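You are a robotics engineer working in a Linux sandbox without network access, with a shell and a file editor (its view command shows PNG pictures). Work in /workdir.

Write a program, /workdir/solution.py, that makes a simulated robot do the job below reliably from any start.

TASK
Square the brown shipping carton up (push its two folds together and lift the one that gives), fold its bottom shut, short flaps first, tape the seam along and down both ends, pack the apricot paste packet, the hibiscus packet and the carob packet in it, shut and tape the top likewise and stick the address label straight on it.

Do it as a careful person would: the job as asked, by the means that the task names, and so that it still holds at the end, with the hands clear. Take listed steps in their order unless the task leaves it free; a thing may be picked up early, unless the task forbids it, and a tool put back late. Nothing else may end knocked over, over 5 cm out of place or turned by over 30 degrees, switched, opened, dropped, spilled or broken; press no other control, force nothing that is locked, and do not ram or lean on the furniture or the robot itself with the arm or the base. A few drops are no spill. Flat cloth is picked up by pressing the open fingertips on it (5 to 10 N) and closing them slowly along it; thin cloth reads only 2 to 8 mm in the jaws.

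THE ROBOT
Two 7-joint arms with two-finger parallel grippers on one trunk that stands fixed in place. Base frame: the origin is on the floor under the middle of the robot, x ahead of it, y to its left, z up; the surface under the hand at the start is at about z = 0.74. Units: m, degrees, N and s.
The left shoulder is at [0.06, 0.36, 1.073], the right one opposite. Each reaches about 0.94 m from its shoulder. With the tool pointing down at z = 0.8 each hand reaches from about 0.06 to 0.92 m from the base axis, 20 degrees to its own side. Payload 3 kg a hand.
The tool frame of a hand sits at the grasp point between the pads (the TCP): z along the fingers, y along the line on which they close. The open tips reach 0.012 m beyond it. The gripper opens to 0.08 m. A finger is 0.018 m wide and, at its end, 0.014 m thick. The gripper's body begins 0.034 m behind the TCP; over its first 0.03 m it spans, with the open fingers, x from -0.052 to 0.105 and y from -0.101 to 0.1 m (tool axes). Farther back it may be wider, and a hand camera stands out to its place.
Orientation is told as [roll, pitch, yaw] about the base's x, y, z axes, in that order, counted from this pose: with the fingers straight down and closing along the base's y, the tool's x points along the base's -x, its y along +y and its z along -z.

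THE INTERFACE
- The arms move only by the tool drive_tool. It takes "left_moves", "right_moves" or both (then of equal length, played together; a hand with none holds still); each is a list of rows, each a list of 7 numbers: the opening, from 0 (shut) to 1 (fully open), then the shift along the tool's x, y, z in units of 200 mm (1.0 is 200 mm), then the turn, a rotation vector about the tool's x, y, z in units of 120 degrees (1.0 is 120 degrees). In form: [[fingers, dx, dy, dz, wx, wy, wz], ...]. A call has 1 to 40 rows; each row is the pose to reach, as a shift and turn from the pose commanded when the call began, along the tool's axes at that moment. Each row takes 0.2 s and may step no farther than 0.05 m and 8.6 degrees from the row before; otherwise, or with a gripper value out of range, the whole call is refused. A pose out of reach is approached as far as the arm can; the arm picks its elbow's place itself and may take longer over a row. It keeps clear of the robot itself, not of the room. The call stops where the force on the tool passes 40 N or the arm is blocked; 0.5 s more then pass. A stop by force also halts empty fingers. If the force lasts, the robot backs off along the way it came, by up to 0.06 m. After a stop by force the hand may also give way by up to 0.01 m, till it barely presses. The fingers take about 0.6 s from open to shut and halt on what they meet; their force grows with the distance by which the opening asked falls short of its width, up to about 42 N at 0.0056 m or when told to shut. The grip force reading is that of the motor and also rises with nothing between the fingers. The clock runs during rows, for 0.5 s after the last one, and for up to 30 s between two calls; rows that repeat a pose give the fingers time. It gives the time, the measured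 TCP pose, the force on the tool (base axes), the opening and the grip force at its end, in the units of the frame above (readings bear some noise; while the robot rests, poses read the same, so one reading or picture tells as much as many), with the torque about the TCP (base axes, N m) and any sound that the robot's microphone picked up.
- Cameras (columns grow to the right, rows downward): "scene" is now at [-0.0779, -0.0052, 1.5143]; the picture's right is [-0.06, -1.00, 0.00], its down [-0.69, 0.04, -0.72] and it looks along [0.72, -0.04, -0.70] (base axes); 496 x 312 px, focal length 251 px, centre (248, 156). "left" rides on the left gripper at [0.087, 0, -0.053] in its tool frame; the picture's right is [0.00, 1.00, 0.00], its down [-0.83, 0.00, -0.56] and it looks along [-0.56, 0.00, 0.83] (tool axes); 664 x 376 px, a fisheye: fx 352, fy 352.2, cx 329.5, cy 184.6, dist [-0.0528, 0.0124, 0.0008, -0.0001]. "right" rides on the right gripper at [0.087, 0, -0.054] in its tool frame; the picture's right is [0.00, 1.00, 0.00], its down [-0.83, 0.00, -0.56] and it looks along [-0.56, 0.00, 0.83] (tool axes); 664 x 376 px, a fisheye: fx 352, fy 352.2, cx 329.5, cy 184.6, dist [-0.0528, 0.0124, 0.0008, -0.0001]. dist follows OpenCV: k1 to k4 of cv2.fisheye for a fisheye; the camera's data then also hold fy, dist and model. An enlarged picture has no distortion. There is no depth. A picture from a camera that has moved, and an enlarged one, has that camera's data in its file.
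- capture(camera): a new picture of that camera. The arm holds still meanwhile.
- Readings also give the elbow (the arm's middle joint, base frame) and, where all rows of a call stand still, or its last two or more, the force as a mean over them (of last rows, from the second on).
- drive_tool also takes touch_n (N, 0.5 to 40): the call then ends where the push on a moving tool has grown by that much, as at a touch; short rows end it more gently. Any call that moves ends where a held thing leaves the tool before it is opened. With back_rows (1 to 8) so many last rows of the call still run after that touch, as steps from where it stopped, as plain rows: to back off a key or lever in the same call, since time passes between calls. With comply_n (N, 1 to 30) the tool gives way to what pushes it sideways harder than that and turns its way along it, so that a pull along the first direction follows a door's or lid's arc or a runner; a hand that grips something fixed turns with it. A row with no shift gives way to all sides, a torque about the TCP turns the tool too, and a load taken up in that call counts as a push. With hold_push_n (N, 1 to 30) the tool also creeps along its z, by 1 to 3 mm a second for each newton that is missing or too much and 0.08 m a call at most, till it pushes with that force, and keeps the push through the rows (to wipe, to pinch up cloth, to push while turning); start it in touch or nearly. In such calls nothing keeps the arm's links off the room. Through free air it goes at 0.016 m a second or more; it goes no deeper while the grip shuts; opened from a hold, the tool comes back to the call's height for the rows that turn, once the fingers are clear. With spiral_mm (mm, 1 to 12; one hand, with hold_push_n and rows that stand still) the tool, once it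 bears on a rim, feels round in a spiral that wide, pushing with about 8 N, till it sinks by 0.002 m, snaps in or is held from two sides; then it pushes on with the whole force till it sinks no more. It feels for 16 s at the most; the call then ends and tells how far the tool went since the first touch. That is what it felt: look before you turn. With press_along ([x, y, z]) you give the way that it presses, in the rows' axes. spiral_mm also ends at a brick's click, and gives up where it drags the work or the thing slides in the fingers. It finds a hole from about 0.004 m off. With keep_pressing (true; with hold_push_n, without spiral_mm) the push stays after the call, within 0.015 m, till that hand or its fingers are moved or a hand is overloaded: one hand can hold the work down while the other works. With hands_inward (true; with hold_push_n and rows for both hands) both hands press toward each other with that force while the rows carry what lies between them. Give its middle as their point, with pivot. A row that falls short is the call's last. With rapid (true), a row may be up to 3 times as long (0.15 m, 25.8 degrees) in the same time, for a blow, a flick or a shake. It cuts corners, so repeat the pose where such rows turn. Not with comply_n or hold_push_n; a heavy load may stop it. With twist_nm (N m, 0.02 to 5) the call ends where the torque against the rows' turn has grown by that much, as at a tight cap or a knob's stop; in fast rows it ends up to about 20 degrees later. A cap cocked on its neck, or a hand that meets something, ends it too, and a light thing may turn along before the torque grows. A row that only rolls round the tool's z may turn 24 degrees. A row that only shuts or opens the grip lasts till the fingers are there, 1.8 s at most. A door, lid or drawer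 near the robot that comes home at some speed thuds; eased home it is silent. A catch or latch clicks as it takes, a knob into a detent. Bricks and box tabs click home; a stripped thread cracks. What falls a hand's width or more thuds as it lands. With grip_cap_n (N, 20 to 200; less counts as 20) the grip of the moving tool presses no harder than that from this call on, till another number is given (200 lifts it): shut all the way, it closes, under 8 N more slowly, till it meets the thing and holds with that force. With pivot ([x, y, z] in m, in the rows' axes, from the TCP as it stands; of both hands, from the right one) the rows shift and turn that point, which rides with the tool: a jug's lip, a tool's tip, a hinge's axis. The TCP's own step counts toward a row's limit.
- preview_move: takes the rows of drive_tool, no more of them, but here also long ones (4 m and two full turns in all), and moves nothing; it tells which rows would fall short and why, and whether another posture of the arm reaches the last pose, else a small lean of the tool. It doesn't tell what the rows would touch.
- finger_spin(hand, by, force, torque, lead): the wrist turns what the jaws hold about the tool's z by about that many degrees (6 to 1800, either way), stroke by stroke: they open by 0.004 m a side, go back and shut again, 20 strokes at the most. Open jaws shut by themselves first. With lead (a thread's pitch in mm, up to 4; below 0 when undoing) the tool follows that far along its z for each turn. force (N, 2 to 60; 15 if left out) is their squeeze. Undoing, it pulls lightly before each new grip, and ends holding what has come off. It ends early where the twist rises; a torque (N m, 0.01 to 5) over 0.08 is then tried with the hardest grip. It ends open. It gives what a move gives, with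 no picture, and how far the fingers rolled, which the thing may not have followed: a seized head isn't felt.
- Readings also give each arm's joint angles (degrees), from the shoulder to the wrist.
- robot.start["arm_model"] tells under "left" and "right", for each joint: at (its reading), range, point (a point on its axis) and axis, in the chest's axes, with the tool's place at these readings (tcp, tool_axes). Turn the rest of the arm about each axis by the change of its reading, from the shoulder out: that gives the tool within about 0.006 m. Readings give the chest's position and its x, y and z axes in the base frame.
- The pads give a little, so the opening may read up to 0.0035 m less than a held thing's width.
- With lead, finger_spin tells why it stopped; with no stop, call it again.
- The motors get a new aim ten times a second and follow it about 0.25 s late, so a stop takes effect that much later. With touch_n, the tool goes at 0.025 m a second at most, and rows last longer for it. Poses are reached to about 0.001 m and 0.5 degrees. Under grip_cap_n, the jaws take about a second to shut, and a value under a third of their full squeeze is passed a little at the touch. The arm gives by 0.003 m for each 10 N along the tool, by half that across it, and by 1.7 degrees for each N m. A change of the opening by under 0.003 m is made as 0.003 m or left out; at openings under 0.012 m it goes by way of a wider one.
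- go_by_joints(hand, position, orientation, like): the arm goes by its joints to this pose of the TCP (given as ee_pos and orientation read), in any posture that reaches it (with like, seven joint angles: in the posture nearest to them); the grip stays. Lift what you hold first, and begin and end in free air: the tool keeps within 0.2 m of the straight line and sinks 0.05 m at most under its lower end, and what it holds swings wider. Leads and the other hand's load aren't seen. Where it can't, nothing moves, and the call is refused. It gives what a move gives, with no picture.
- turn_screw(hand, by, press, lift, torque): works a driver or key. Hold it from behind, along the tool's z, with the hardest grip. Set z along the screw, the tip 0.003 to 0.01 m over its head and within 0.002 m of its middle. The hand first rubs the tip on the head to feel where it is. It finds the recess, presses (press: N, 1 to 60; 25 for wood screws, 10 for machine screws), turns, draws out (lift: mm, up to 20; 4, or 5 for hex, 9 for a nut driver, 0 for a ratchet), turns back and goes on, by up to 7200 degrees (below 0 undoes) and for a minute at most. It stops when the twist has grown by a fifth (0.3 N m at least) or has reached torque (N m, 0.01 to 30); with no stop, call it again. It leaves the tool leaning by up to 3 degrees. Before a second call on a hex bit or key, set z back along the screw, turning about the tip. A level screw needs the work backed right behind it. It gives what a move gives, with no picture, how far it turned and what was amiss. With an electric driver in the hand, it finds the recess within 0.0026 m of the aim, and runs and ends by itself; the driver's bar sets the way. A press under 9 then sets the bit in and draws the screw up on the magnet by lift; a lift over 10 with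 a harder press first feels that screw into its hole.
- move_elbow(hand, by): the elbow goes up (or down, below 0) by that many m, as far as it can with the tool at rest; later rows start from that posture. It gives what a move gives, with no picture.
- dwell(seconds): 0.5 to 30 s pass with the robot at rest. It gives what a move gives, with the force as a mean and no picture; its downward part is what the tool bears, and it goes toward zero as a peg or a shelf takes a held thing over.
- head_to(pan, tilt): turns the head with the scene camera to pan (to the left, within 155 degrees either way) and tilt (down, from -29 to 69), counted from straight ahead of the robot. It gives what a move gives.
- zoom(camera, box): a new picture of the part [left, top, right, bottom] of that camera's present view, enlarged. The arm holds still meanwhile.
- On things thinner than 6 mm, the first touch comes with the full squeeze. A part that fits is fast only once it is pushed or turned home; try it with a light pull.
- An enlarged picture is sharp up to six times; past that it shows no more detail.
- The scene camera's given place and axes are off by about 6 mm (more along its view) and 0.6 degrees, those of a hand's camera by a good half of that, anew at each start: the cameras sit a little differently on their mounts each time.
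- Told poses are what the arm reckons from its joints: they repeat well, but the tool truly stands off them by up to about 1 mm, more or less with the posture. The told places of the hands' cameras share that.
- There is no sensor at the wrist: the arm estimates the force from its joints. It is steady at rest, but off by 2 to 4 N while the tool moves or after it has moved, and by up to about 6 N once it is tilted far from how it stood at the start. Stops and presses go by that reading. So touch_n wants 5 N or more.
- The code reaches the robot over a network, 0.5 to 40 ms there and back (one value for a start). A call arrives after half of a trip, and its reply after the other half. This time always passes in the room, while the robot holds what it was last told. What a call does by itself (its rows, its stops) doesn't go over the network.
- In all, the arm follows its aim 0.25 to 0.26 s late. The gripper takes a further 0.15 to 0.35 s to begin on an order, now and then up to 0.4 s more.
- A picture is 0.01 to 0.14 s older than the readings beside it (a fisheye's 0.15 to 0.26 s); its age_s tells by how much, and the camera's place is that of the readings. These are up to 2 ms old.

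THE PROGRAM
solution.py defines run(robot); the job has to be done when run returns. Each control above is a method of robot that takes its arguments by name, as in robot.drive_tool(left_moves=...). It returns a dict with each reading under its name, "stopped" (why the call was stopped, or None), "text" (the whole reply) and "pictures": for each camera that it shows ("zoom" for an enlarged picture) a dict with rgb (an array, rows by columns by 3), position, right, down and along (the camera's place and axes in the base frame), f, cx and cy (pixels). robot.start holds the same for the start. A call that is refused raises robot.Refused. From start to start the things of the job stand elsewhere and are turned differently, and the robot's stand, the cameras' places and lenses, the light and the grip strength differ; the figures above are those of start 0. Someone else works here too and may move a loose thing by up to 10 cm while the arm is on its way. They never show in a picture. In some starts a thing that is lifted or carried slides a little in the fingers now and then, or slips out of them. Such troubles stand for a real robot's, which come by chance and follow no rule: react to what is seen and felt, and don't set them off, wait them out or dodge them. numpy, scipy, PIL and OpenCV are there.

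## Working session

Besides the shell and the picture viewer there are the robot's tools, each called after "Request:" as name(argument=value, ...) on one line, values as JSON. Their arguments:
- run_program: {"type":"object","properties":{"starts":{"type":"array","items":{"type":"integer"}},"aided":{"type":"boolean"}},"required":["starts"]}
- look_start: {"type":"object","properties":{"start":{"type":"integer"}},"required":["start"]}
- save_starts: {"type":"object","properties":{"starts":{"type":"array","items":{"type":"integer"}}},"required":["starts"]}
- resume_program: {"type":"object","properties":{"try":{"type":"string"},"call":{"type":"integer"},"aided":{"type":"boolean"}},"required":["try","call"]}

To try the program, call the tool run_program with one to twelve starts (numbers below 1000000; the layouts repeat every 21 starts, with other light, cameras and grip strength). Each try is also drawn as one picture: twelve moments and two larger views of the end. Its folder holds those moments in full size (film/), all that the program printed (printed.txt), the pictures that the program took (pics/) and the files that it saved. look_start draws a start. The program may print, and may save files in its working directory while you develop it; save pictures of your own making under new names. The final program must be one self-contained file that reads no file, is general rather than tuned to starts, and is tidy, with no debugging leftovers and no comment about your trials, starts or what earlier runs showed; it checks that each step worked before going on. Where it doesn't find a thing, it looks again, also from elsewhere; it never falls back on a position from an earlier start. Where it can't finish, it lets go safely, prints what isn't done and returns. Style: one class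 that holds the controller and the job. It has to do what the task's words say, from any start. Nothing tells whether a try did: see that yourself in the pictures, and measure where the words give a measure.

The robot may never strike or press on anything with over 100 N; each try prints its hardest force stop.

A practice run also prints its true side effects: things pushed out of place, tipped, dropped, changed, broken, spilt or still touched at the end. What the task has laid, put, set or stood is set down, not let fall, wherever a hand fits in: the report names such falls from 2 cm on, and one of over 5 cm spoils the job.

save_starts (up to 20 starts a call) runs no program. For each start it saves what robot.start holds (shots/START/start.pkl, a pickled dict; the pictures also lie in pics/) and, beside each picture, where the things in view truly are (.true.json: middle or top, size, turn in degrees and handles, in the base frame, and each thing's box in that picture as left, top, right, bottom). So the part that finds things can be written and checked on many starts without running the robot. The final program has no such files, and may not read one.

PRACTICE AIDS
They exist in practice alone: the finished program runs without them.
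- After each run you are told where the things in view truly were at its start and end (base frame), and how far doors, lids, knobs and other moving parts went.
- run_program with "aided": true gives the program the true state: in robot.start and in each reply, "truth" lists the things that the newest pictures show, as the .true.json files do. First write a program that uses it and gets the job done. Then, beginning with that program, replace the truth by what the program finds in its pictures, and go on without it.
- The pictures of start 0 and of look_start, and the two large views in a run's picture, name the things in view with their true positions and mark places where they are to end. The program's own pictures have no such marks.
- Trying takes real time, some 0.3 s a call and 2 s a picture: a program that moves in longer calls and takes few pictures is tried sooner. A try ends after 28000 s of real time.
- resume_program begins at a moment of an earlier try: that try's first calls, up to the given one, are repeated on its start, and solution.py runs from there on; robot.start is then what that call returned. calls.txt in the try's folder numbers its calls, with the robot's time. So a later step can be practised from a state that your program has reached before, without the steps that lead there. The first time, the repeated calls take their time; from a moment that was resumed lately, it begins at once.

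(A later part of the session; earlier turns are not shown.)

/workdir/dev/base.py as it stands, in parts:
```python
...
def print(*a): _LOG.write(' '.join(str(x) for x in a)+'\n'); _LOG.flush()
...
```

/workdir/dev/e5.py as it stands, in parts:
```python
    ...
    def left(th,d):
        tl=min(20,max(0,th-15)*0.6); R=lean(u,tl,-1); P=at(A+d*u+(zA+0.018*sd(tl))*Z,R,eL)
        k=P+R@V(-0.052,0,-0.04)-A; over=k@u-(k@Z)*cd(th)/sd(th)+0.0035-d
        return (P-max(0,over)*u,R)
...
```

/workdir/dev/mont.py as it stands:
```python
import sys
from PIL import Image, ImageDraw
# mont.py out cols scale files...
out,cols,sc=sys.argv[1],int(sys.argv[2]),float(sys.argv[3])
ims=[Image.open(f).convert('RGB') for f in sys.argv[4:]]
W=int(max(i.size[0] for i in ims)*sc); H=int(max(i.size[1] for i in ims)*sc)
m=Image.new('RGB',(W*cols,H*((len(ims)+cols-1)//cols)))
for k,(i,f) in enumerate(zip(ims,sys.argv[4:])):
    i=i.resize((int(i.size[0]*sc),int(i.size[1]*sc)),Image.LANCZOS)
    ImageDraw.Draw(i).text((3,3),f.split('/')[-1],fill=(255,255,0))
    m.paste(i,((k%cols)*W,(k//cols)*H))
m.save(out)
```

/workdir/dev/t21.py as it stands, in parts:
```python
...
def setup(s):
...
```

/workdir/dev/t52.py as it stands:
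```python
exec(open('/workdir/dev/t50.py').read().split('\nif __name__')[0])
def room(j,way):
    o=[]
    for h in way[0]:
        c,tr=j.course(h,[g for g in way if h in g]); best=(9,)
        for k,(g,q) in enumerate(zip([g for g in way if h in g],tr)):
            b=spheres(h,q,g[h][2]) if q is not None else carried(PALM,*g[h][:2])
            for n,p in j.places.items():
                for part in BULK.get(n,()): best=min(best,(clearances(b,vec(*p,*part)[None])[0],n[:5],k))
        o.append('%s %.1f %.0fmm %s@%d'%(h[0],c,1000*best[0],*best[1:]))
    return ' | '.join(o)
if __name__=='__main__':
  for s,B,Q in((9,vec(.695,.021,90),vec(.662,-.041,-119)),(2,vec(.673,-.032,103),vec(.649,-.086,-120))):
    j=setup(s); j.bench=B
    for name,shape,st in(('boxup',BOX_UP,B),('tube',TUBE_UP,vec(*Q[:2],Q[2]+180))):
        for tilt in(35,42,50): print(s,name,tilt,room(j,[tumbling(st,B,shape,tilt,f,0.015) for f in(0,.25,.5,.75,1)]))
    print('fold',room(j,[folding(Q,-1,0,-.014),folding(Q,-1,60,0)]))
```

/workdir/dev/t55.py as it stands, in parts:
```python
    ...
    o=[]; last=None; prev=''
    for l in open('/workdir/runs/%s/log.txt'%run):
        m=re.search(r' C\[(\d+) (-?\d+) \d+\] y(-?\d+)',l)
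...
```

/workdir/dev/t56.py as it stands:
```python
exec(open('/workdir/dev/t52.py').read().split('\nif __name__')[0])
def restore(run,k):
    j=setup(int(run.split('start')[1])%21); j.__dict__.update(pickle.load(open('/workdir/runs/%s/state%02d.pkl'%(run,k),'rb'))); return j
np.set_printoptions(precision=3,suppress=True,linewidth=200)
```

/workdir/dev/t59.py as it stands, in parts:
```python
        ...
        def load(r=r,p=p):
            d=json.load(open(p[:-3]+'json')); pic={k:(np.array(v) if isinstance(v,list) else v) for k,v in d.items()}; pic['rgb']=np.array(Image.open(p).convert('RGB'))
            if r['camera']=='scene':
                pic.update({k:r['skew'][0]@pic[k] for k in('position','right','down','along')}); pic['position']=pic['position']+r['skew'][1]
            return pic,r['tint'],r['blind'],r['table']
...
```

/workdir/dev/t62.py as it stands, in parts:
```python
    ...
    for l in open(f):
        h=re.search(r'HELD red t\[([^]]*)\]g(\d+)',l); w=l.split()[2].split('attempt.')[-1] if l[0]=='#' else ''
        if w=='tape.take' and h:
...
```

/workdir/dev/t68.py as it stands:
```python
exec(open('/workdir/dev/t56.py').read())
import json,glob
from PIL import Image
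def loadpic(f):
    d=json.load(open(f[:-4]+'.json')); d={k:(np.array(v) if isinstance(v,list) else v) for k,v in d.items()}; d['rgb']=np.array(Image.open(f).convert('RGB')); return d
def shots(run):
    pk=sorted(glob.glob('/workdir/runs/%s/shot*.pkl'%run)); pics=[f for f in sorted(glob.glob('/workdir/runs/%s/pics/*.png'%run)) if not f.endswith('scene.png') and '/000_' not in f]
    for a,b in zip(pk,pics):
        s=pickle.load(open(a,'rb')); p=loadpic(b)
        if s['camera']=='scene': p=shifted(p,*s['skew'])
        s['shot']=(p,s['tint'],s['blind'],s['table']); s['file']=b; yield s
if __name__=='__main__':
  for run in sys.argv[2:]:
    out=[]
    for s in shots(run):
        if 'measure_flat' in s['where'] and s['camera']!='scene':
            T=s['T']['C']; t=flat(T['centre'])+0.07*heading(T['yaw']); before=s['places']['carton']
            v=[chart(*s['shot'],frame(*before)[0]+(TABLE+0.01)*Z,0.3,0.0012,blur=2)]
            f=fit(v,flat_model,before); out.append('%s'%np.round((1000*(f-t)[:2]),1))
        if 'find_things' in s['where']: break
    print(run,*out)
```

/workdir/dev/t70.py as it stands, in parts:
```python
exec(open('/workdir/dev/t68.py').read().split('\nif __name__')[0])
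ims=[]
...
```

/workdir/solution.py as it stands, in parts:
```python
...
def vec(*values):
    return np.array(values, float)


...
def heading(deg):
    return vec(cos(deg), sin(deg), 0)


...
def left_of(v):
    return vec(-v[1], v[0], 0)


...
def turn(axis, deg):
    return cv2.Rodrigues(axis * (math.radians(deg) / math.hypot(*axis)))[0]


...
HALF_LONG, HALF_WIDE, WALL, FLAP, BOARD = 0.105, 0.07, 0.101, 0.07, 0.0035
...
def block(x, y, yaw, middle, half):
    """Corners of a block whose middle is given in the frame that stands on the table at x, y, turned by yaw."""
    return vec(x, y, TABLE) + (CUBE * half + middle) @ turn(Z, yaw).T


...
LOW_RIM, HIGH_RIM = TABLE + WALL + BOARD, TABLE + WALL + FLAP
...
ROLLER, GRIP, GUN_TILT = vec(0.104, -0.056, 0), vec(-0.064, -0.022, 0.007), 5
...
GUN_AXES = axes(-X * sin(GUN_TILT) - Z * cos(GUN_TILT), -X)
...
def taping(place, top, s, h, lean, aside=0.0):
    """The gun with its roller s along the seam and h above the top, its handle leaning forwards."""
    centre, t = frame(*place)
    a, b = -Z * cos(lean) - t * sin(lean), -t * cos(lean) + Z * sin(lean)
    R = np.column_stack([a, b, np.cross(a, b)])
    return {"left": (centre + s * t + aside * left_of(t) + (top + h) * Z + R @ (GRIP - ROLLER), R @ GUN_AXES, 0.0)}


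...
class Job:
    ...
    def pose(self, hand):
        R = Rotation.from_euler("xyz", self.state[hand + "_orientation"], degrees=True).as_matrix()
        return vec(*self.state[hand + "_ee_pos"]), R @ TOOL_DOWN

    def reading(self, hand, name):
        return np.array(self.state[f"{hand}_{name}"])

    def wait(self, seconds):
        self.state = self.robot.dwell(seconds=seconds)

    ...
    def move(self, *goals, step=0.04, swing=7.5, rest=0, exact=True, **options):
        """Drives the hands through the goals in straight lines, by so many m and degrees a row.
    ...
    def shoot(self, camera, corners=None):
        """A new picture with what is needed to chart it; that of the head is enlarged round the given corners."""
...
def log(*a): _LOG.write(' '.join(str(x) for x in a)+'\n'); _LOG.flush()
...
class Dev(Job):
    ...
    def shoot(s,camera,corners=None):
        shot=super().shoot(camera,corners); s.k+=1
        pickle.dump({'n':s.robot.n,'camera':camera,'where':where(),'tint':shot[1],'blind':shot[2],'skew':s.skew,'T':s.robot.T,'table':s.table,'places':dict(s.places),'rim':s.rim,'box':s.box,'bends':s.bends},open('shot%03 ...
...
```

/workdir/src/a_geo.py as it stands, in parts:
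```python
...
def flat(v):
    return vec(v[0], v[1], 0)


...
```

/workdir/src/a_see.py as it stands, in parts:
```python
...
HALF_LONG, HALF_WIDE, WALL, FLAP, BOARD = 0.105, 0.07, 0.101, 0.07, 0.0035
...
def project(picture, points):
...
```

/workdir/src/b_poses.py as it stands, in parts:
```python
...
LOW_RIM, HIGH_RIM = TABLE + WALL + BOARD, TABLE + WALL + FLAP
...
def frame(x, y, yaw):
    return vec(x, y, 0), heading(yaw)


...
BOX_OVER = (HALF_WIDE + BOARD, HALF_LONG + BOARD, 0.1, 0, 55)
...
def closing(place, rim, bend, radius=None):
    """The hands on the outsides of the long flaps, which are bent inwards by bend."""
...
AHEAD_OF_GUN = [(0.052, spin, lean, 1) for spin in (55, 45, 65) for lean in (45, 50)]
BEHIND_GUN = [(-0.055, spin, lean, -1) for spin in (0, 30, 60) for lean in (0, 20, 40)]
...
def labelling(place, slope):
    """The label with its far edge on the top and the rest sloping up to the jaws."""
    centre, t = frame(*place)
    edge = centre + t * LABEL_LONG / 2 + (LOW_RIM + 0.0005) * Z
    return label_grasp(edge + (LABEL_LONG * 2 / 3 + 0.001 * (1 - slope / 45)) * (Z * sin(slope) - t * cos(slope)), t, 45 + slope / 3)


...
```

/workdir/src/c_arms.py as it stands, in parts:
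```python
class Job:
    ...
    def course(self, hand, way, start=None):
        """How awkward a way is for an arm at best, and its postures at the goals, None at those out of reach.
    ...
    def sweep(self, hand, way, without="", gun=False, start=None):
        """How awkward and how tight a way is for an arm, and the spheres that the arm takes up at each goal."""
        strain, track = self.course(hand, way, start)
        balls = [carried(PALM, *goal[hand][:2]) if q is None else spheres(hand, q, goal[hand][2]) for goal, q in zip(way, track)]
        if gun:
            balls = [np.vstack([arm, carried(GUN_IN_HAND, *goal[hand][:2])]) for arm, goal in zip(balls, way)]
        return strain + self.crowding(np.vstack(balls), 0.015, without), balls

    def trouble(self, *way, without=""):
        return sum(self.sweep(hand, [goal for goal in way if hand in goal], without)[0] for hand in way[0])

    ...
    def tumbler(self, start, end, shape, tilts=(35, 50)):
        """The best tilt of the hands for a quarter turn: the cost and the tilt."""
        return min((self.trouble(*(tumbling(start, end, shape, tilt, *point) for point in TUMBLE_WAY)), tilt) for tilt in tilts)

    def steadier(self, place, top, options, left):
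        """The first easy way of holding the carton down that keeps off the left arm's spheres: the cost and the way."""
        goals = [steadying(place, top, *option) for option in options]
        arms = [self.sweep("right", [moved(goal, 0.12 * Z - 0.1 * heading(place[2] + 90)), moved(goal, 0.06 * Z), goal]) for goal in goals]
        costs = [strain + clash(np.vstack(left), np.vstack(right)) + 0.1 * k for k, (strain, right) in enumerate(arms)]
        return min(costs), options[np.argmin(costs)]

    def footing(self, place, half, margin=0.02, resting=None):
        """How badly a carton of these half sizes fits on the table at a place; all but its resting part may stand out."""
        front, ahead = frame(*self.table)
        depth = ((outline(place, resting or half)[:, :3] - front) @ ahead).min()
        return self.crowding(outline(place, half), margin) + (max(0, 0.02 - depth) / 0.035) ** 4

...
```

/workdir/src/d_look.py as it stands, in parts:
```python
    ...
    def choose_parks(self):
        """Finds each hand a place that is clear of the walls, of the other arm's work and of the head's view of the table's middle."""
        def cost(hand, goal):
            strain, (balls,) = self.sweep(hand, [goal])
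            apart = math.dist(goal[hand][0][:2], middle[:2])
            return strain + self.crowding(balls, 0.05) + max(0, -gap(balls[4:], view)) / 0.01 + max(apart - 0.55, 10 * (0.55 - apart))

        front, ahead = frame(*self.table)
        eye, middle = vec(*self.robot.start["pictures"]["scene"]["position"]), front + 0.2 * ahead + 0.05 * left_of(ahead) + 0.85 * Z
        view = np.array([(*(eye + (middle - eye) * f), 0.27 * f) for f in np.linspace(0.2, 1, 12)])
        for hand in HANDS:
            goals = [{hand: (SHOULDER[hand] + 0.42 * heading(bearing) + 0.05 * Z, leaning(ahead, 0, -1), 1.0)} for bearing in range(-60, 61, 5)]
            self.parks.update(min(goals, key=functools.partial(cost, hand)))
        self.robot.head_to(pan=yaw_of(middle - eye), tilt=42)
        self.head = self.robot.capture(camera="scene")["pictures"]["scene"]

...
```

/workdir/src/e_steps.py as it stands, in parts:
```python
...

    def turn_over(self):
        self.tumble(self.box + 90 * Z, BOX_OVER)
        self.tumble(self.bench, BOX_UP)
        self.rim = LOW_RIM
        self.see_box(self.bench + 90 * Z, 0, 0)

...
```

```bash
cd /workdir; cat > tmp/x1.py <<'E'

def trial(s,*a):
    s.robot.n=145; s.aim={'left':(*s.pose('left'),0.0),'right':(*s.pose('right'),0.82)}; s.load='tape gun'
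    place=vec(0.698,-0.010,23); top=HIGH_RIM+BOARD; t=heading(23); n=left_of(t); end=HALF_LONG+BOARD+0.0125
    def gun(d,h,lean,tilt=0):
        p,R,_=taping(place,top,-end+d,h,lean)['left']; Rg=R@GUN_AXES.T; roller=p+Rg@(ROLLER-GRIP)
        R2=turn(R[:,1],tilt)@R
        return {'left':(p,R2,0.0)}
    def show(what): log('   EXP',what,'wall force %.1f'%((s.reading('left','torque')@n-free)/arm),s.sounds); 
    s.move(gun(-0.012,-0.038,-25),step=0.003); s.wait(1); free=s.reading('left','torque')@n; arm=0.143
    s.shoot('scene',block(*place,(-0.13,0,0.2),(0.08,0.08,0.1))); s.shoot('right')
    for d in (-0.006,-0.003,0,0.002,0.004):
        s.move(gun(d,-0.038,-25),step=0.003); show(d)
    s.shoot('scene',block(*place,(-0.13,0,0.2),(0.08,0.08,0.1)))
    s.wait(3); s.sounds+=' '.join(l for l in s.state['text'].splitlines() if 'heard' in l); show('waited')
    if not s.sounds:
        s.move(gun(0.004,-0.028,-25),step=0.002); show('rolled up')
    if not s.sounds:
        s.move(gun(-0.012,-0.038,-25),step=0.003); s.move(gun(-0.012,-0.038,-45),step=0.01); s.wait(1); free=s.reading('left','torque')@n; arm=0.095
        for d in (-0.008,-0.005,-0.002,0,0.002,0.004,0.006):
            s.move(gun(d,-0.038,-45),step=0.003); show(('lean45',d))
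            if s.sounds: break
    s.shoot('scene',block(*place,(-0.13,0,0.2),(0.08,0.08,0.1)))
Dev.drive=trial
E
dev/mk.sh 7 8 1 082_start12; cat tmp/x1.py >> solution.py
```

```text
082_start12 resume at call 118
```

Request:
resume_program(try="082_start12", call=145, aided=true)

```text
start 12: the program ran to its end; ended at 340 s after 20 calls; force stops 0; side effects: parcel back bottom is still touched; parcel front bottom is still touched; parcel gun is still touched; picture: runs/083_start12/film.png
truly, at the start (base frame, m): brown shipping carton middle [0.715, -0.007, 0.742], turned -110.0 degrees; apricot paste packet middle [0.677, 0.433, 0.759], turned 6.0 degrees; brown shipping carton inside top [0.673, 0.008, 0.813], turned -110.0 degrees; hibiscus packet middle [0.686, 0.349, 0.764], turned 6.0 degrees; carob packet middle [0.695, 0.264, 0.762], turned 6.0 degrees; address label middle [0.648, -0.343, 0.815], turned -91.0 degrees; brown shipping carton back wall middle [0.667, -0.139, 0.751], turned to 178.0 degrees (shut 90.0, open 0.0); brown shipping carton back bottom flap middle [0.586, -0.109, 0.751], turned to 0.0 degrees (shut 90.0, open 0.0); brown shipping carton right bottom flap middle [0.578, -0.143, 0.744], turned to -0.0 degrees (shut 90.0, open 0.0); brown shipping carton back top flap middle [0.748, -0.168, 0.751], turned to 0.0 degrees (shut 90.0, open 0.0); packet tray middle [0.686, 0.349, 0.746], turned -84.0 degrees; label feeder middle [0.674, -0.344, 0.777], turned -91.0 degrees; brown shipping carton front bottom flap middle [0.634, 0.022, 0.742], turned to 0.0 degrees (shut 90.0, open 0.0); brown shipping carton left wall middle [0.727, 0.026, 0.748], turned to 2.0 degrees (shut 90.0, open 0.0); brown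 shipping carton front top flap middle [0.796, -0.037, 0.742], turned to 0.0 degrees (shut 90.0, open 0.0); brown shipping carton left bottom flap middle [0.65, 0.054, 0.748], turned to 0.0 degrees (shut 90.0, open 0.0)
truly, at the end (base frame, m): brown shipping carton middle [0.667, 0.055, 0.861], turned -156.0 degrees; apricot paste packet middle [0.677, 0.433, 0.759], turned 6.0 degrees; brown shipping carton inside top [0.696, -0.011, 0.906], turned -156.0 degrees; hibiscus packet middle [0.686, 0.349, 0.764], turned 6.0 degrees; carob packet middle [0.695, 0.264, 0.762], turned 6.0 degrees; address label middle [0.648, -0.343, 0.815], turned -91.0 degrees; brown shipping carton left bottom flap middle [0.759, 0.017, 0.908], turned to 90.0 degrees (shut 90.0, open 0.0); red tape gun middle [0.46, -0.115, 0.939], turned 16.0 degrees; brown shipping carton front bottom flap middle [0.682, 0.022, 0.912], turned to 90.3 degrees (shut 90.0, open 0.0); brown shipping carton back bottom flap middle [0.706, -0.047, 0.912], turned to 90.3 degrees (shut 90.0, open 0.0); brown shipping carton left wall middle [0.792, 0.03, 0.861], turned to 87.7 degrees (shut 90.0, open 0.0); brown shipping carton back wall middle [0.72, -0.079, 0.861], turned to 92.3 degrees (shut 90.0, open 0.0); brown shipping carton right bottom flap middle [0.629, -0.042, 0.908], turned to 90.0 degrees (shut 90.0, open 0.0); brown shipping carton left top flap middle [0.792, 0.03, 0.779], turned to -0.0 degrees (shut 90.0, open 0.0); brown shipping carton right wall middle [0.596, -0.055, 0.861], turned to 87.7 degrees (shut 90.0, open 0.0); brown shipping carton back top flap middle [0.72, -0.078, 0.775], turned to 2.1 degrees (shut 90.0, open 0.0)
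truly, parts that move: brown shipping carton back wall turns from 90 (shut) to 0 (open) degrees: 178 at the start, 45 to 178 on the way, 92.3 at the end; brown shipping carton back bottom flap turns from 90 (shut) to 0 (open) degrees: 0 at the start, 0 to 90.3 on the way, 90.3 at the end; brown shipping carton right bottom flap turns from 90 (shut) to 0 (open) degrees: -0 at the start, -0 to 146 on the way, 90 at the end; brown shipping carton back top flap turns from 90 (shut) to 0 (open) degrees: 0 at the start, -0.3 to 2.1 on the way, 2.1 at the end; brown shipping carton front bottom flap turns from 90 (shut) to 0 (open) degrees: 0 at the start, -1.5 to 90.3 on the way, 90.3 at the end; brown shipping carton left wall turns from 90 (shut) to 0 (open) degrees: 2 at the start, 2 to 135 on the way, 87.7 at the end; brown shipping carton front top flap turns from 90 (shut) to 0 (open) degrees: 0 at the start, -0.6 to 1.3 on the way, -0.6 at the end; brown shipping carton left bottom flap turns from 90 (shut) to 0 (open) degrees: 0 at the start, 0 to 146 on the way, 90 at the end
```

```bash
cd /workdir; sed 's/||.*HELD//; s/ t[0-9]* trial//' runs/083_start12/log.txt | cut -c1-150; ls runs/083_start12/pics; python3 dev/mont.py tmp/m.png 2 1 $(ls runs/083_start12/pics/*zoom.png runs/083_start12/pics/*right.png | grep -v /000)
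```

```text
#146 t320 _run_module_as_main._run_code.trial dr | L[479 -96 1014] F[-4 3 -4] T[-0.03 0.15 0.60] o21.9 q[23 12 17 136 147 66 -11]  red t[-29 17 8]g22 
#147 t321 _run_module_as_main._run_code.trial.wait dw  red t[-29 17 8]g22 tilt95/90
#148 t-1 _run_module_as_main._run_code.trial.shoot.shoot zo || bbf=90 btf=2 fbf=90 lbf=90 lw=88 rbf=90 rw=88 C[667 55 861] y-156 t90
#149 t322 _run_module_as_main._run_code.trial.shoot.shoot.wait dw  red t[-28 17 8]g22 tilt95/90
#150 t-1 _run_module_as_main._run_code.trial.shoot.shoot ca || bbf=90 btf=2 fbf=90 lbf=90 lw=88 rbf=90 rw=88 C[667 55 861] y-156 t90
#151 t324 _run_module_as_main._run_code.trial dr | L[485 -94 1014] F[-3 3 -4] T[-0.06 0.16 0.39] o21.9 q[22 13 16 136 146 66 -11]  red t[-29 17 9]g22 
   EXP -0.006 wall force 0.2 
#152 t324 _run_module_as_main._run_code.trial dr | L[487 -92 1014] F[-4 2 -5] T[-0.15 0.30 0.38] o21.9 q[22 13 16 136 146 66 -10]  red t[-29 17 9]g21 
   EXP -0.003 wall force 1.4 
#153 t325 _run_module_as_main._run_code.trial dr | L[488 -92 1014] F[-6 1 -4] T[-0.14 0.55 0.41] o21.9 q[22 13 16 136 145 66 -10]  red t[-29 17 9]g22 
   EXP 0 wall force 2.9 
#154 t326 _run_module_as_main._run_code.trial dr | L[490 -91 1014] F[-6 1 -4] T[-0.15 0.61 0.35] o22.1 q[22 13 16 135 145 66 -9]  red t[-29 18 8]g22 t
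   EXP 0.002 wall force 3.4 
#155 t327 _run_module_as_main._run_code.trial dr | L[492 -90 1014] F[-6 1 -5] T[-0.22 0.60 0.34] o22.4 q[22 13 16 135 145 66 -9]  red t[-29 18 8]g22 t
   EXP 0.004 wall force 3.5 
#156 t-1 _run_module_as_main._run_code.trial.shoot.shoot zo || bbf=90 btf=2 fbf=90 lbf=90 lw=88 rbf=90 C[667 55 861] y-156 t90
#157 t330 _run_module_as_main._run_code.trial.wait dw  red t[-29 18 8]g22 tilt95/90
   EXP waited wall force 3.4 
#158 t332 _run_module_as_main._run_code.trial dr | L[493 -90 1024] F[-6 2 -6] T[-0.22 0.58 0.29] o22.4 q[22 12 16 135 145 65 -8]  red t[-28 18 9]g22 t
   EXP rolled up wall force 3.4 
#159 t334 _run_module_as_main._run_code.trial dr | L[479 -95 1014] F[-2 3 -5] T[-0.01 0.17 0.26] o21.9 q[23 12 17 136 146 66 -12]  red t[-29 17 8]g22 
#160 t336 _run_module_as_main._run_code.trial dr | L[441 -111 971] F[-1 4 -4] T[0.10 0.32 0.25] o21.9 q[26 16 17 138 149 68 -36]  red t[-30 17 8]g22 t
#161 t337 _run_module_as_main._run_code.trial.wait dw  red t[-29 17 9]g22 tilt93/90
#162 t338 _run_module_as_main._run_code.trial dr | L[445 -110 971] F[-2 2 -5] T[-0.01 0.19 0.32] o21.9 q[26 16 16 138 148 68 -36]  red t[-30 17 8]g22 
   EXP ('lean45', -0.008) wall force -0.7 
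#163 t339 _run_module_as_main._run_code.trial dr | L[447 -109 971] F[-4 2 -5] T[-0.02 0.33 0.40] o21.9 q[26 17 16 138 149 68 -36]  red t[-30 17 8]g22 
   EXP ('lean45', -0.005) wall force 0.7 
#164 t340 _run_module_as_main._run_code.trial dr | L[449 -108 971] F[-8 1 -4] T[-0.06 0.68 0.40] o21.9 q[26 17 16 138 148 69 -35]  red t[-29 17 8]g22 
   NOTE 164 ['heard: rip']
   EXP ('lean45', -0.002) wall force 4.2 heard: rip
#165 t-1 _run_module_as_main._run_code.trial.shoot.shoot zo || bbf=90 btf=2 fbf=90 lbf=90 lw=88 rbf=90 rw=88 C[667 55 861] y-156 t90
178_zoom.json
178_zoom.png
180_right.json
180_right.png
187_zoom.json
187_zoom.png
196_zoom.json
196_zoom.png
```

View /workdir/tmp/m.png

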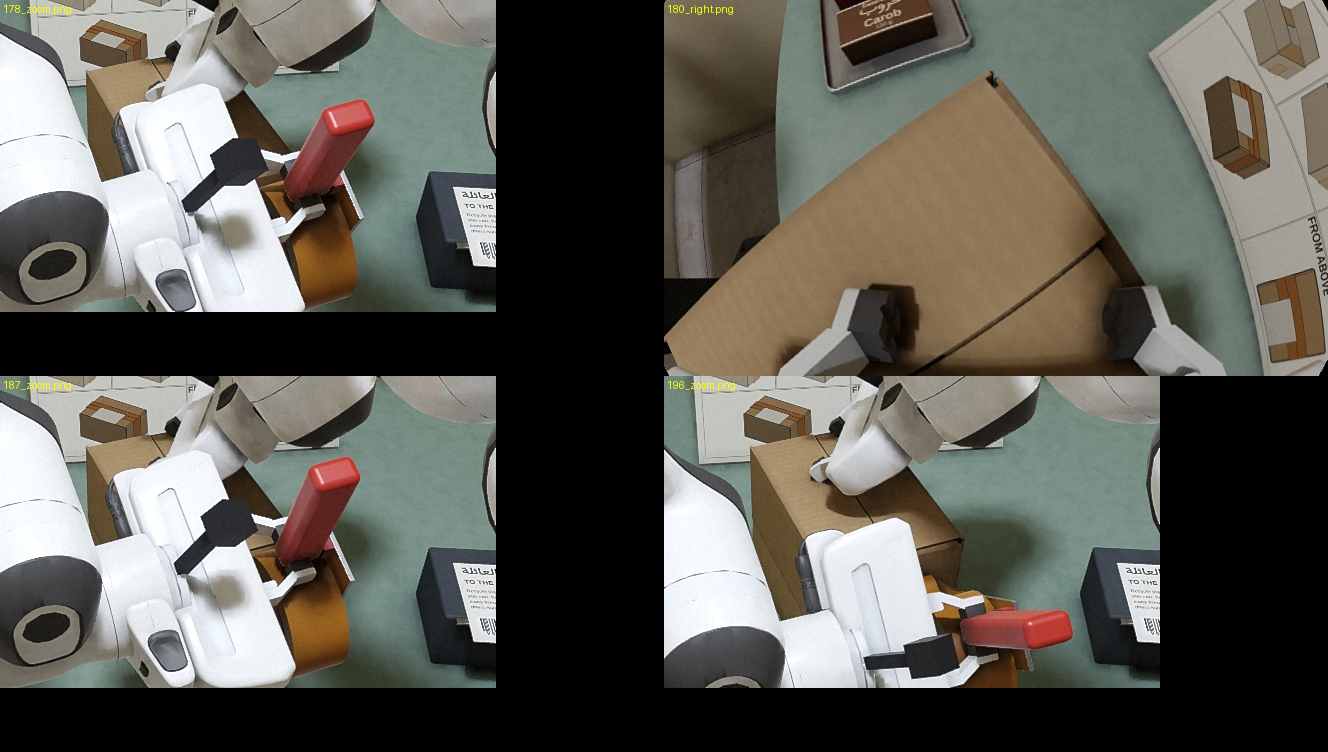

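```bash
cd /workdir; cat > dev/t71.py <<'E'
exec(open('/workdir/dev/t68.py').read().split('\nif __name__')[0])
# rectified end walls of the carton from every picture that shows them
for run in sys.argv[2:]:
    ims=[]
    for s in shots(run):
        if s['box'] is None or 'C' not in s['T'] or s['n']<150: continue
        T=s['T']['C']; c=flat(T['centre']); u=heading(T['yaw']); nn=left_of(u); c=c+nn*0.0718*np.sign(nn@(flat(s['box'])-c)); p=s['shot'][0]
        for sg in (1,-1):
            o=c+sg*u*(HALF_LONG+BOARD); e=p['position']-(o+0.8*Z); facing=e@(sg*u)/np.linalg.norm(e)
            if facing<0.15: continue
            a=np.arange(-0.09,0.09,0.001); z=np.arange(0.93,0.73,-0.001)
            pts=o+a[None,:,None]*left_of(sg*u)+z[:,None,None]*Z; px=project(p,pts).astype(np.float32)
            if not ((px[100,90]>0).all() and (px[100,90]<p['rgb'].shape[1::-1]).all()) or (o+0.8*Z-p['position'])@p['along']<0: continue
            im=cv2.remap(p['rgb'],px,None,cv2.INTER_CUBIC); im=np.clip(im*1.7,0,255).astype(np.uint8).copy()
            cv2.putText(im,'%d %s %+d'%(s['n'],s['camera'][0],sg),(2,12),0,0.45,(255,255,0),1); ims.append(im)
    seen=ims[::max(1,len(ims)//14)][:16]; seen+=[0*seen[0]]*(16-len(seen))
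    Image.fromarray(np.vstack([np.hstack(seen[i:i+8]) for i in (0,8)])).save('/workdir/tmp/w_%s.png'%run)
E
python3 dev/t71.py x 082_start14 082_start8; python3 dev/mont.py tmp/m.png 1 1 tmp/w_082_start14.png tmp/w_082_start8.png
```

```text
(no output)
```

View /workdir/tmp/m.png

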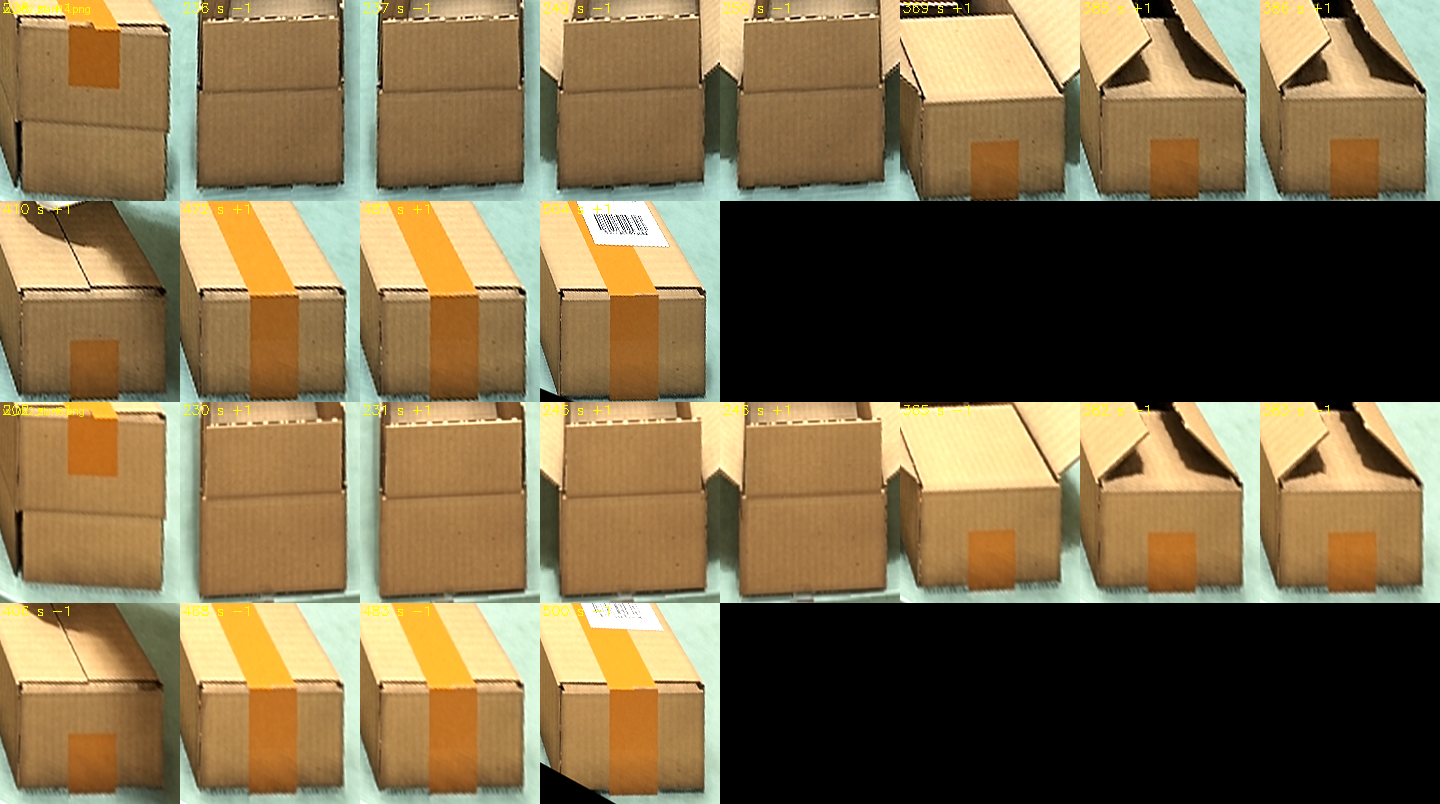

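```bash
cd /workdir; cat > dev/t72.py <<'E'
exec(open('/workdir/dev/t68.py').read().split('\nif __name__')[0])
# the end wall that faces the robot just after turning over
ims=[]
for run in sys.argv[2:]:
    g=[l for l in open('/workdir/runs/%s/log.txt'%run) if 'HELD red' in l]; g=g and g[0].split(']g')[1][:2]
    for s in shots(run):
        if 'turn_over' not in s['where']: continue
        T=s['T']['C']; c=flat(T['centre']); u=heading(T['yaw']); nn=left_of(u); c=c+nn*0.0718*np.sign(nn@(flat(s['box'])-c)); p=s['shot'][0]
        import itertools
        st=pickle.load(open('/workdir/runs/%s/state09.pkl'%run,'rb')); c=flat(st['box']); u=heading(st['box'][2])
        sg=np.sign((p['position']-c)@u); o=c+sg*u*(HALF_LONG+BOARD)
        a=np.arange(-0.09,0.09,0.001); z=np.arange(0.87,0.69,-0.001)
        pts=o+a[None,:,None]*left_of(sg*u)+z[:,None,None]*Z; px=project(p,pts).astype(np.float32)
        im=cv2.remap(p['rgb'],px,None,cv2.INTER_CUBIC); im=np.clip(im*1.5,0,255).astype(np.uint8).copy()
        cv2.putText(im,'%s g%s'%(run,g),(2,12),0,0.45,(255,255,0),1); ims.append(im); break
ims+=[0*ims[0]]*(-len(ims)%8)
Image.fromarray(np.vstack([np.hstack(ims[i:i+8]) for i in range(0,len(ims),8)])).save('/workdir/tmp/m.png')
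E
python3 dev/t72.py x $(ls runs/0[4-8]*/state09.pkl | cut -d/ -f2 | while read r; do grep -q "STEP 7" runs/$r/log.txt && echo $r; done | tail -32)
```

```text
(no output)
```

View /workdir/tmp/m.png

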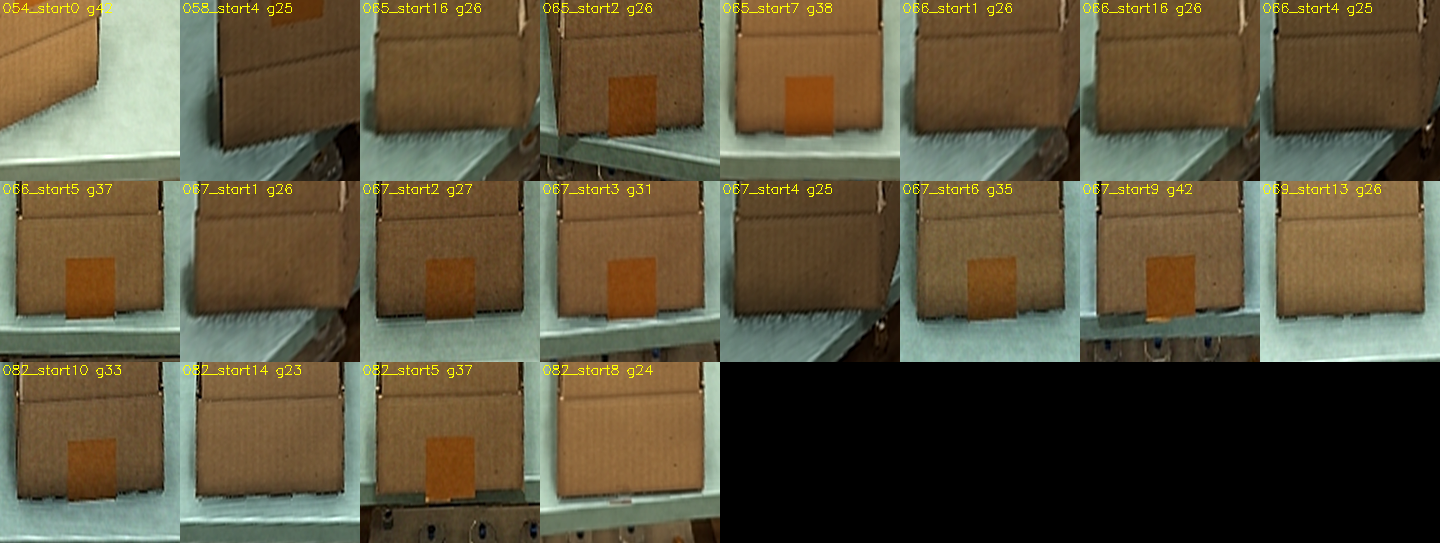

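```bash
cd /workdir; cat dev/t50.py | head -40; cat dev/t57.py; sed -n 92,141p src/a_geo.py
```

```text
exec(open('/workdir/dev/t21.py').read().split('\nif __name__')[0])
def canvas(j,S=420):
    front,ahead=frame(*j.table); side=left_of(ahead)
    im=np.full((int(0.75*S),int(1.25*S),3),255,np.uint8)
    def px(p): p=flat(p)-front; return (int((0.625-p@side)*S),int((0.55-p@ahead)*S))
    def poly(c,col,w=1): cv2.polylines(im,[np.array([px(p) for p in c])],True,col,w,cv2.LINE_AA)
    def rect(place,half,col,mid=(0,0),w=1): poly(block(*place,(*mid,0),(*half,0))[[0,2,6,4]],col,w)
    rect(j.table,(0.23,0.625),(0,120,0),(0.23,0))
    for n,p in j.places.items():
        for b in BULK.get(n,()): rect(p,b[3:5],(0,0,200) if n!='label' else (60,60,60),b[:2])
    for h in HANDS: cv2.circle(im,px(SHOULDER[h]),int(0.8*S),(220,220,220),1)
    def arrow(place,col): c,u=frame(*place); cv2.arrowedLine(im,px(c),px(c+0.06*u),col,1,cv2.LINE_AA)
    return im,rect,arrow
if __name__=='__main__':
    ims=[]
    for s in range(21):
        j=setup(s); im,rect,arrow=canvas(j,340); rect(j.places['carton'],(HALF_FLAT,HALF_TUBE),(0,100,160)); arrow(j.places['carton'],(0,100,160)); cv2.putText(im,str(s),(5,20),0,0.6,(0,0,0),2); ims.append(im)
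    ims+=[ims[0]*0]*3
    cv2.imwrite('/workdir/tmp/lay.png',np.vstack([np.hstack(ims[k:k+4]) for k in range(0,24,4)]))
exec(open('/workdir/dev/t56.py').read())
exec(open('/workdir/dev/t54.py').read().split('\nif __name__')[0].split('\n',1)[1])
def show(j,place):
    for top in(HIGH_RIM,LOW_RIM):
        way=[taping(place,top,*p) for p in GUN_WAY]; c,tr=j.course('left',way); cost,left=j.sweep('left',way,gun=True)
        o=' top %.2f left %.1f/%.1f q0%s q6max %.0f'%(top,c,cost,np.round(tr[0]).astype(int) if tr[0] is not None else None,max(q[5] for q in tr if q is not None))
        for opts,l in((AHEAD_OF_GUN,left[:5]),(BEHIND_GUN,left[6:])):
            cs,op=j.steadier(place,top,opts,l); g=steadying(place,top,*op); st,r=j.sweep('right',[moved(g,0.12*Z-0.1*heading(place[2]+90)),moved(g,0.06*Z),g])
            gg,i,k=gap2(np.vstack(l),np.vstack(r)); o+=' | %.1f(%.1f) %s gap %.0f %s-%s'%(cs,st,op[1:3],gg,name(i%len(l[0])) if i%len(l[0])<32 else 'gun',name(k%32))
        print(o,flush=True)
if __name__=='__main__':
  for s in map(int,sys.argv[2:]):
    j=setup(s); t0=time.time(); j.bench=j.best_place(j.bench_cost,(90,105,75,120)); t1=time.time(); j.dock=j.best_place(j.dock_cost,(25,10,40)); f=lambda p,c:'(%.3f %.3f %.0f)'%tuple(p)+'+'.join('%.0f'%x for x in c(p))
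    print(s,'B',f(j.bench,j.bench_cost),'D',f(j.dock,j.dock_cost),'%.0fs %.0fs'%(t1-t0,time.time()-t1),flush=True); show(j,j.dock)
    """Axes of the left arm's upper arm, forearm and its bowed end, and the places of its elbow and wrist."""
    upper = turn(Z, -q[0]) @ turn(Y, q[1]) @ turn(Z, -q[2])
    lower = upper @ turn(Y, q[3])
    elbow = SHOULDER["left"] + upper @ vec(0.0825, 0, 0.316)
    return upper, lower, lower @ turn(Z, -q[4]), elbow, elbow + lower @ vec(-0.0825, 0, 0.384)


def forward(hand, q):
    """The tool pose at the given joint angles."""
    bow, wrist = links(q)[2::2]
    flange, mirror = bow @ turn(Y, q[5]), MIRROR[hand]
    return (wrist + flange @ vec(-0.088, 0, 0.207)) * mirror, mirror[:, None] * (flange @ turn(Z, -q[6])) * mirror


def postures(hand, p, R):
    """All joint solutions of a tool pose, sampled along the last joint: angles, elbow tilts, elbows, wrists, forearm ends."""
    mirror = MIRROR[hand]
    p, R, shoulder = p * mirror, mirror[:, None] * R * mirror, SHOULDER["left"]
    q7 = np.radians(np.tile(np.arange(JOINT_LOW[6] + 2, JOINT_HIGH[6], 3.0), 2))
    branch = np.repeat([1.0, -1.0], len(q7) // 2)
    x6, z6 = np.outer(np.cos(q7), R[:, 0]) + np.outer(np.sin(q7), R[:, 1]), R[:, 2]
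    d = p - 0.207 * z6 + 0.088 * x6 - shoulder
    upper, lower = math.hypot(0.316, 0.0825), math.hypot(0.384, 0.0825)
    crank = math.atan2(0.0825, 0.316)
    with np.errstate(invalid="ignore", divide="ignore"):
        q4 = np.arccos(((d * d).sum(1) - upper ** 2 - lower ** 2) / (2 * upper * lower))
        q4 += crank + math.atan2(0.0825, 0.384)
        dx, dz = upper * np.sin(crank - q4) - 0.0825, upper * np.cos(crank - q4) + 0.384
        along, side = d @ z6, (d * x6).sum(1)
        q6 = branch * np.arccos(dz / np.hypot(along, side)) - np.arctan2(side, along)
        c6, s6, c4, s4 = (f(a)[:, None] for a in (q6, q4) for f in (np.cos, np.sin))
        z4, x5 = c6 * z6 - s6 * x6, c6 * x6 + s6 * z6
        x4 = (d - dz[:, None] * z4) / dx[:, None]
        y4 = np.cross(z4, x4)
        q5 = np.arctan2(-(x5 * y4).sum(1), (x5 * x4).sum(1))
        z3, x3 = c4 * z4 - s4 * x4, c4 * x4 + s4 * z4
        sign = np.where(y4[:, 1] * z3[:, 0] - y4[:, 0] * z3[:, 1] < 0, -1.0, 1.0)
        q2, q1 = sign * np.arccos(z3[:, 2]), np.arctan2(-sign * z3[:, 1], sign * z3[:, 0])
        y2 = np.column_stack([np.sin(q1), np.cos(q1), 0 * q1])
        q3 = np.arctan2(-(x3 * y2).sum(1), (x3 * np.cross(y2, z3)).sum(1))
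        q = np.degrees(np.column_stack([q1, q2, q3, q4, q5, q6, q7]))
        q[:, 5] = wrap(q[:, 5] - 73) + 73
        ok = ((q > JOINT_LOW) & (q < JOINT_HIGH)).all(1)
        elbow = shoulder + 0.316 * z3 + 0.0825 * x3
        level = np.cross(Z, d)
        tilt = np.degrees(np.arccos(np.clip((y4 * level).sum(1) / np.linalg.norm(level, axis=1), -1, 1)))
    wrist = (d + shoulder)[ok]
    return q[ok], tilt[ok], elbow[ok] * mirror, wrist * mirror, (wrist - 0.08 * np.cross(z6, x6[ok])) * mirror
```

```bash
cd /workdir; cat > dev/t73.py <<'E'
exec(open('/workdir/dev/t56.py').read())
def gw(a,b): return [(-0.03, 0.08, -10, 0.22), (-0.16, 0.04, -35, 0.1), (-0.15, -0.02, a), (-0.121,-0.038,a), (-0.12, 0.015, -25), (-0.075, 0.0125, -25), (0.01, 0.0125, 15), (0.1, 0.0125, 50), (0.125, -0.01, b), (0.125, -0.044, b), (0.15, -0.044, 36)]
s=int(sys.argv[2]); a,b=map(float,sys.argv[3:5]); j=setup(s); front,ahead=frame(*j.table)
middle=front+left_of(ahead)*((frame(*j.places['carton'])[0]-front)@left_of(ahead))
print('table',j.table)
for yaw in (25,40,55,70,85,100):
    rows=[]
    for depth in (0.08,0.11,0.14,0.18,0.22):
      for side in (-0.08,-0.04,0,0.04,0.08):
        place=vec(*(middle+depth*ahead+side*left_of(ahead))[:2],yaw); c=[j.footing(place,(HALF_LONG+BOARD,HALF_WIDE+BOARD))]
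        if c[0]>10: continue
        qs=[]
        for top in (LOW_RIM,HIGH_RIM):
            way=[taping(place,top,*p) for p in gw(a,b)]; st,tr=j.course('left',way); cost,left=j.sweep('left',way,gun=True); c+=[st,cost-st]; qs.append((tr,left))
        rows.append((sum(c),place,c,qs))
    for tot,place,c,qs in sorted(rows,key=lambda r:r[0])[:2]:
        st=[j.steadier(place,top,o,l)[0] for top,(tr,left) in zip((LOW_RIM,HIGH_RIM),qs) for o,l in ((AHEAD_OF_GUN,left[:6]),(BEHIND_GUN,left[7:]))]
        tr=qs[0][0]
        print(place,'foot %.1f low %.1f+%.1f high %.1f+%.1f'%tuple(c),'steady',np.round(st,1),'close %.1f label %.1f tumble %.1f'%(j.trouble(closing(place, LOW_RIM, -70, 0.08), closing(place, HIGH_RIM, 90)),j.trouble(labelling(place, 0)),j.tumbler(place+90*Z,vec(*(middle+0.14*ahead)[:2],92),BOX_OVER)[0]),*[None if tr[k] is None else np.round(tr[k]).astype(int) for k in (3,9)])
E
python3 dev/t73.py x 12 -52 82 & python3 dev/t73.py x 5 -52 82 > tmp/o2.txt; wait; cat tmp/o2.txt
```

```text
table [0.533 0.005 0.   ]
[ 0.643 -0.033 25.   ] foot 1.6 low 57.4+0.6 high 56.9+0.1 steady [0.  0.1 0.  0.1] close 0.3 label 0.5 tumble 9.3 [ 33  30  16 137 158  77 -54] None
[ 0.643 -0.073 25.   ] foot 1.6 low 58.0+0.6 high 57.5+0.1 steady [0.  0.1 0.  0.1] close 0.5 label 0.7 tumble 8.5 [  9  43  42 129 153  66 -69] None
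[ 0.673 -0.073 40.   ] foot 0.0 low 9.1+0.2 high 38.6+0.0 steady [0.  0.  1.1 0. ] close 8.9 label 0.3 tumble 16.2 [ -10   89   70  110  153   51 -114] [-24  94  75  63  73  17 102]
[ 0.673 -0.113 40.   ] foot 0.0 low 14.2+0.0 high 35.4+0.0 steady [0.  0.  0.1 0. ] close 6.0 label 0.2 tumble 51.5 [  -5   97   74  102  152   47 -120] [-17  90  68  58  84  20  99]
[ 0.643 -0.113 55.   ] foot 0.7 low 30.8+0.0 high 34.4+0.0 steady [0.  0.  0.2 0. ] close 63.4 label 0.0 tumble 25.0 [  70   52   -8   89 -148   56  -66] [-12  55  30  96 151  51  75]
[ 0.673 -0.113 55.   ] foot 0.0 low 30.8+0.2 high 36.7+0.0 steady [0.2 0.  0.4 0. ] close 66.3 label 0.1 tumble 22.8 [  66   55   -7   84 -150   53  -66] [ -1  55  18  88 154  51  84]
[ 0.613 -0.153 70.   ] foot 7.8 low 3.6+1.3 high 4.1+0.0 steady [ 0.   0.  14.7  0. ] close 64.7 label 0.1 tumble 108.3 [  52   76   27   53 -146   62 -102] [  59   47  -35  118 -161   64   99]
[ 0.613 -0.113 70.   ] foot 3.0 low 4.3+0.6 high 33.6+0.0 steady [0.1 0.  4.  0. ] close 65.7 label 0.0 tumble 73.8 [  80   67  -24   67 -114   48  -81] [  68   54  -47  121 -161   63  111]
[ 0.613  0.007 85.   ] foot 0.2 low 2.3+7.7 high 3.2+0.0 steady [61.7  0.  66.2  0. ] close 74.1 label 0.1 tumble 82.2 [  79   63  -29   78 -105   53  -81] [  47   35  -32  141 -160   77   96]
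[ 0.613 -0.033 85.   ] foot 0.2 low 1.9+32.2 high 1.9+0.0 steady [15.3  0.  65.   0. ] close 72.4 label 0.0 tumble 81.8 [  45   67   25   69 -139   75  -99] [  28   30  -11  140 -161   79   84]
[  0.613   0.007 100.   ] foot 0.6 low 60.2+43.9 high 2.4+0.0 steady [69.7  0.  70.2  0. ] close 75.7 label 0.0 tumble 102.4 [  44   78   27   51 -133   79 -108] [  27   26   -4  150 -142   87   81]
[  0.753  -0.113 100.   ] foot 0.0 low 77.4+1.7 high 76.4+0.0 steady [73.7 63.2 74.3 64. ] close 190.5 label 0.0 tumble 293.0 None [  16   40   11  119 -140   79   63]
table [ 0.605 -0.045  0.   ]
[ 0.715 -0.093 25.   ] foot 1.6 low 65.1+0.6 high 63.7+0.1 steady [0.  0.  0.9 0. ] close 0.1 label 0.8 tumble 71.0 [ 16  44  33 117 149  62 -60] None
[ 0.715 -0.133 25.   ] foot 1.6 low 66.0+0.6 high 64.5+0.1 steady [0.  0.  1.3 0. ] close 0.2 label 0.6 tumble 120.5 [ 32  43  21 111 156  62 -54] None
[ 0.715 -0.133 40.   ] foot 1.8 low 58.1+0.0 high 56.1+0.0 steady [0.3 0.  1.1 0. ] close 64.6 label 0.2 tumble 67.1 [   0   94   74   91  152   43 -114] None
[ 0.715 -0.173 40.   ] foot 3.0 low 59.0+0.0 high 56.9+0.0 steady [0.  0.  0.2 0. ] close 65.3 label 0.1 tumble 83.5 [  91   65  -42   83 -158   45  -30] None
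[ 0.715 -0.133 55.   ] foot 0.7 low 30.8+0.0 high 41.3+0.0 steady [ 5.2  0.  52.7  0. ] close 70.7 label 0.5 tumble 107.3 [  57   61    2   71 -155   49  -72] [  3  63  17  73 152  44  87]
[ 0.715 -0.093 55.   ] foot 0.7 low 43.4+0.0 high 42.9+0.0 steady [14.9  0.  61.8  0. ] close 70.8 label 0.1 tumble 108.2 [  76   59  -25   81 -147   46  -54] [ -4  62  21  76 147  44  87]
[ 0.785 -0.013 70.   ] foot 0.0 low 31.5+43.8 high 40.6+0.0 steady [73.1  0.2 73.7  0.2] close 107.3 label 0.0 tumble 120.5 [  59   69  -18   60 -135   42  -72] [-38  81  61  80 144  34  48]
[ 0.685 -0.093 70.   ] foot 3.0 low 31.3+49.7 high 33.6+0.0 steady [61.7  0.  63.1  0. ] close 72.2 label 0.0 tumble 111.7 [  70   70  -20   59 -120   45  -81] [  62   63  -50  107 -163   57  117]
[ 0.685 -0.013 85.   ] foot 0.2 low 2.2+55.2 high 2.6+0.0 steady [69.5  0.  70.1  0.1] close 78.9 label 0.0 tumble 121.2 [  50   70    8   58 -130   61  -96] [  41   40  -28  127 -161   69   93]
[ 0.715 -0.013 85.   ] foot 0.0 low 58.9+93.3 high 2.8+0.0 steady [70.2  0.1 70.8  0.2] close 81.2 label 0.0 tumble 123.2 [  44   77   19   47 -137   59 -102] [  33   41  -22  121 -163   67   90]
[  0.785  -0.133 100.   ] foot 0.0 low 80.8+0.8 high 79.8+0.0 steady [76.3 66.1 76.9 67. ] close 120.6 label 0.0 tumble 233.0 None [  25   43    3  111 -136   73   63]
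[  0.825  -0.133 100.   ] foot 0.0 low 83.1+0.9 high 82.1+0.0 steady [80.2 70.1 80.8 71.2] close 257.3 label 3.0 tumble 371.3 None [  29   47   -4  102 -134   66   63]
```

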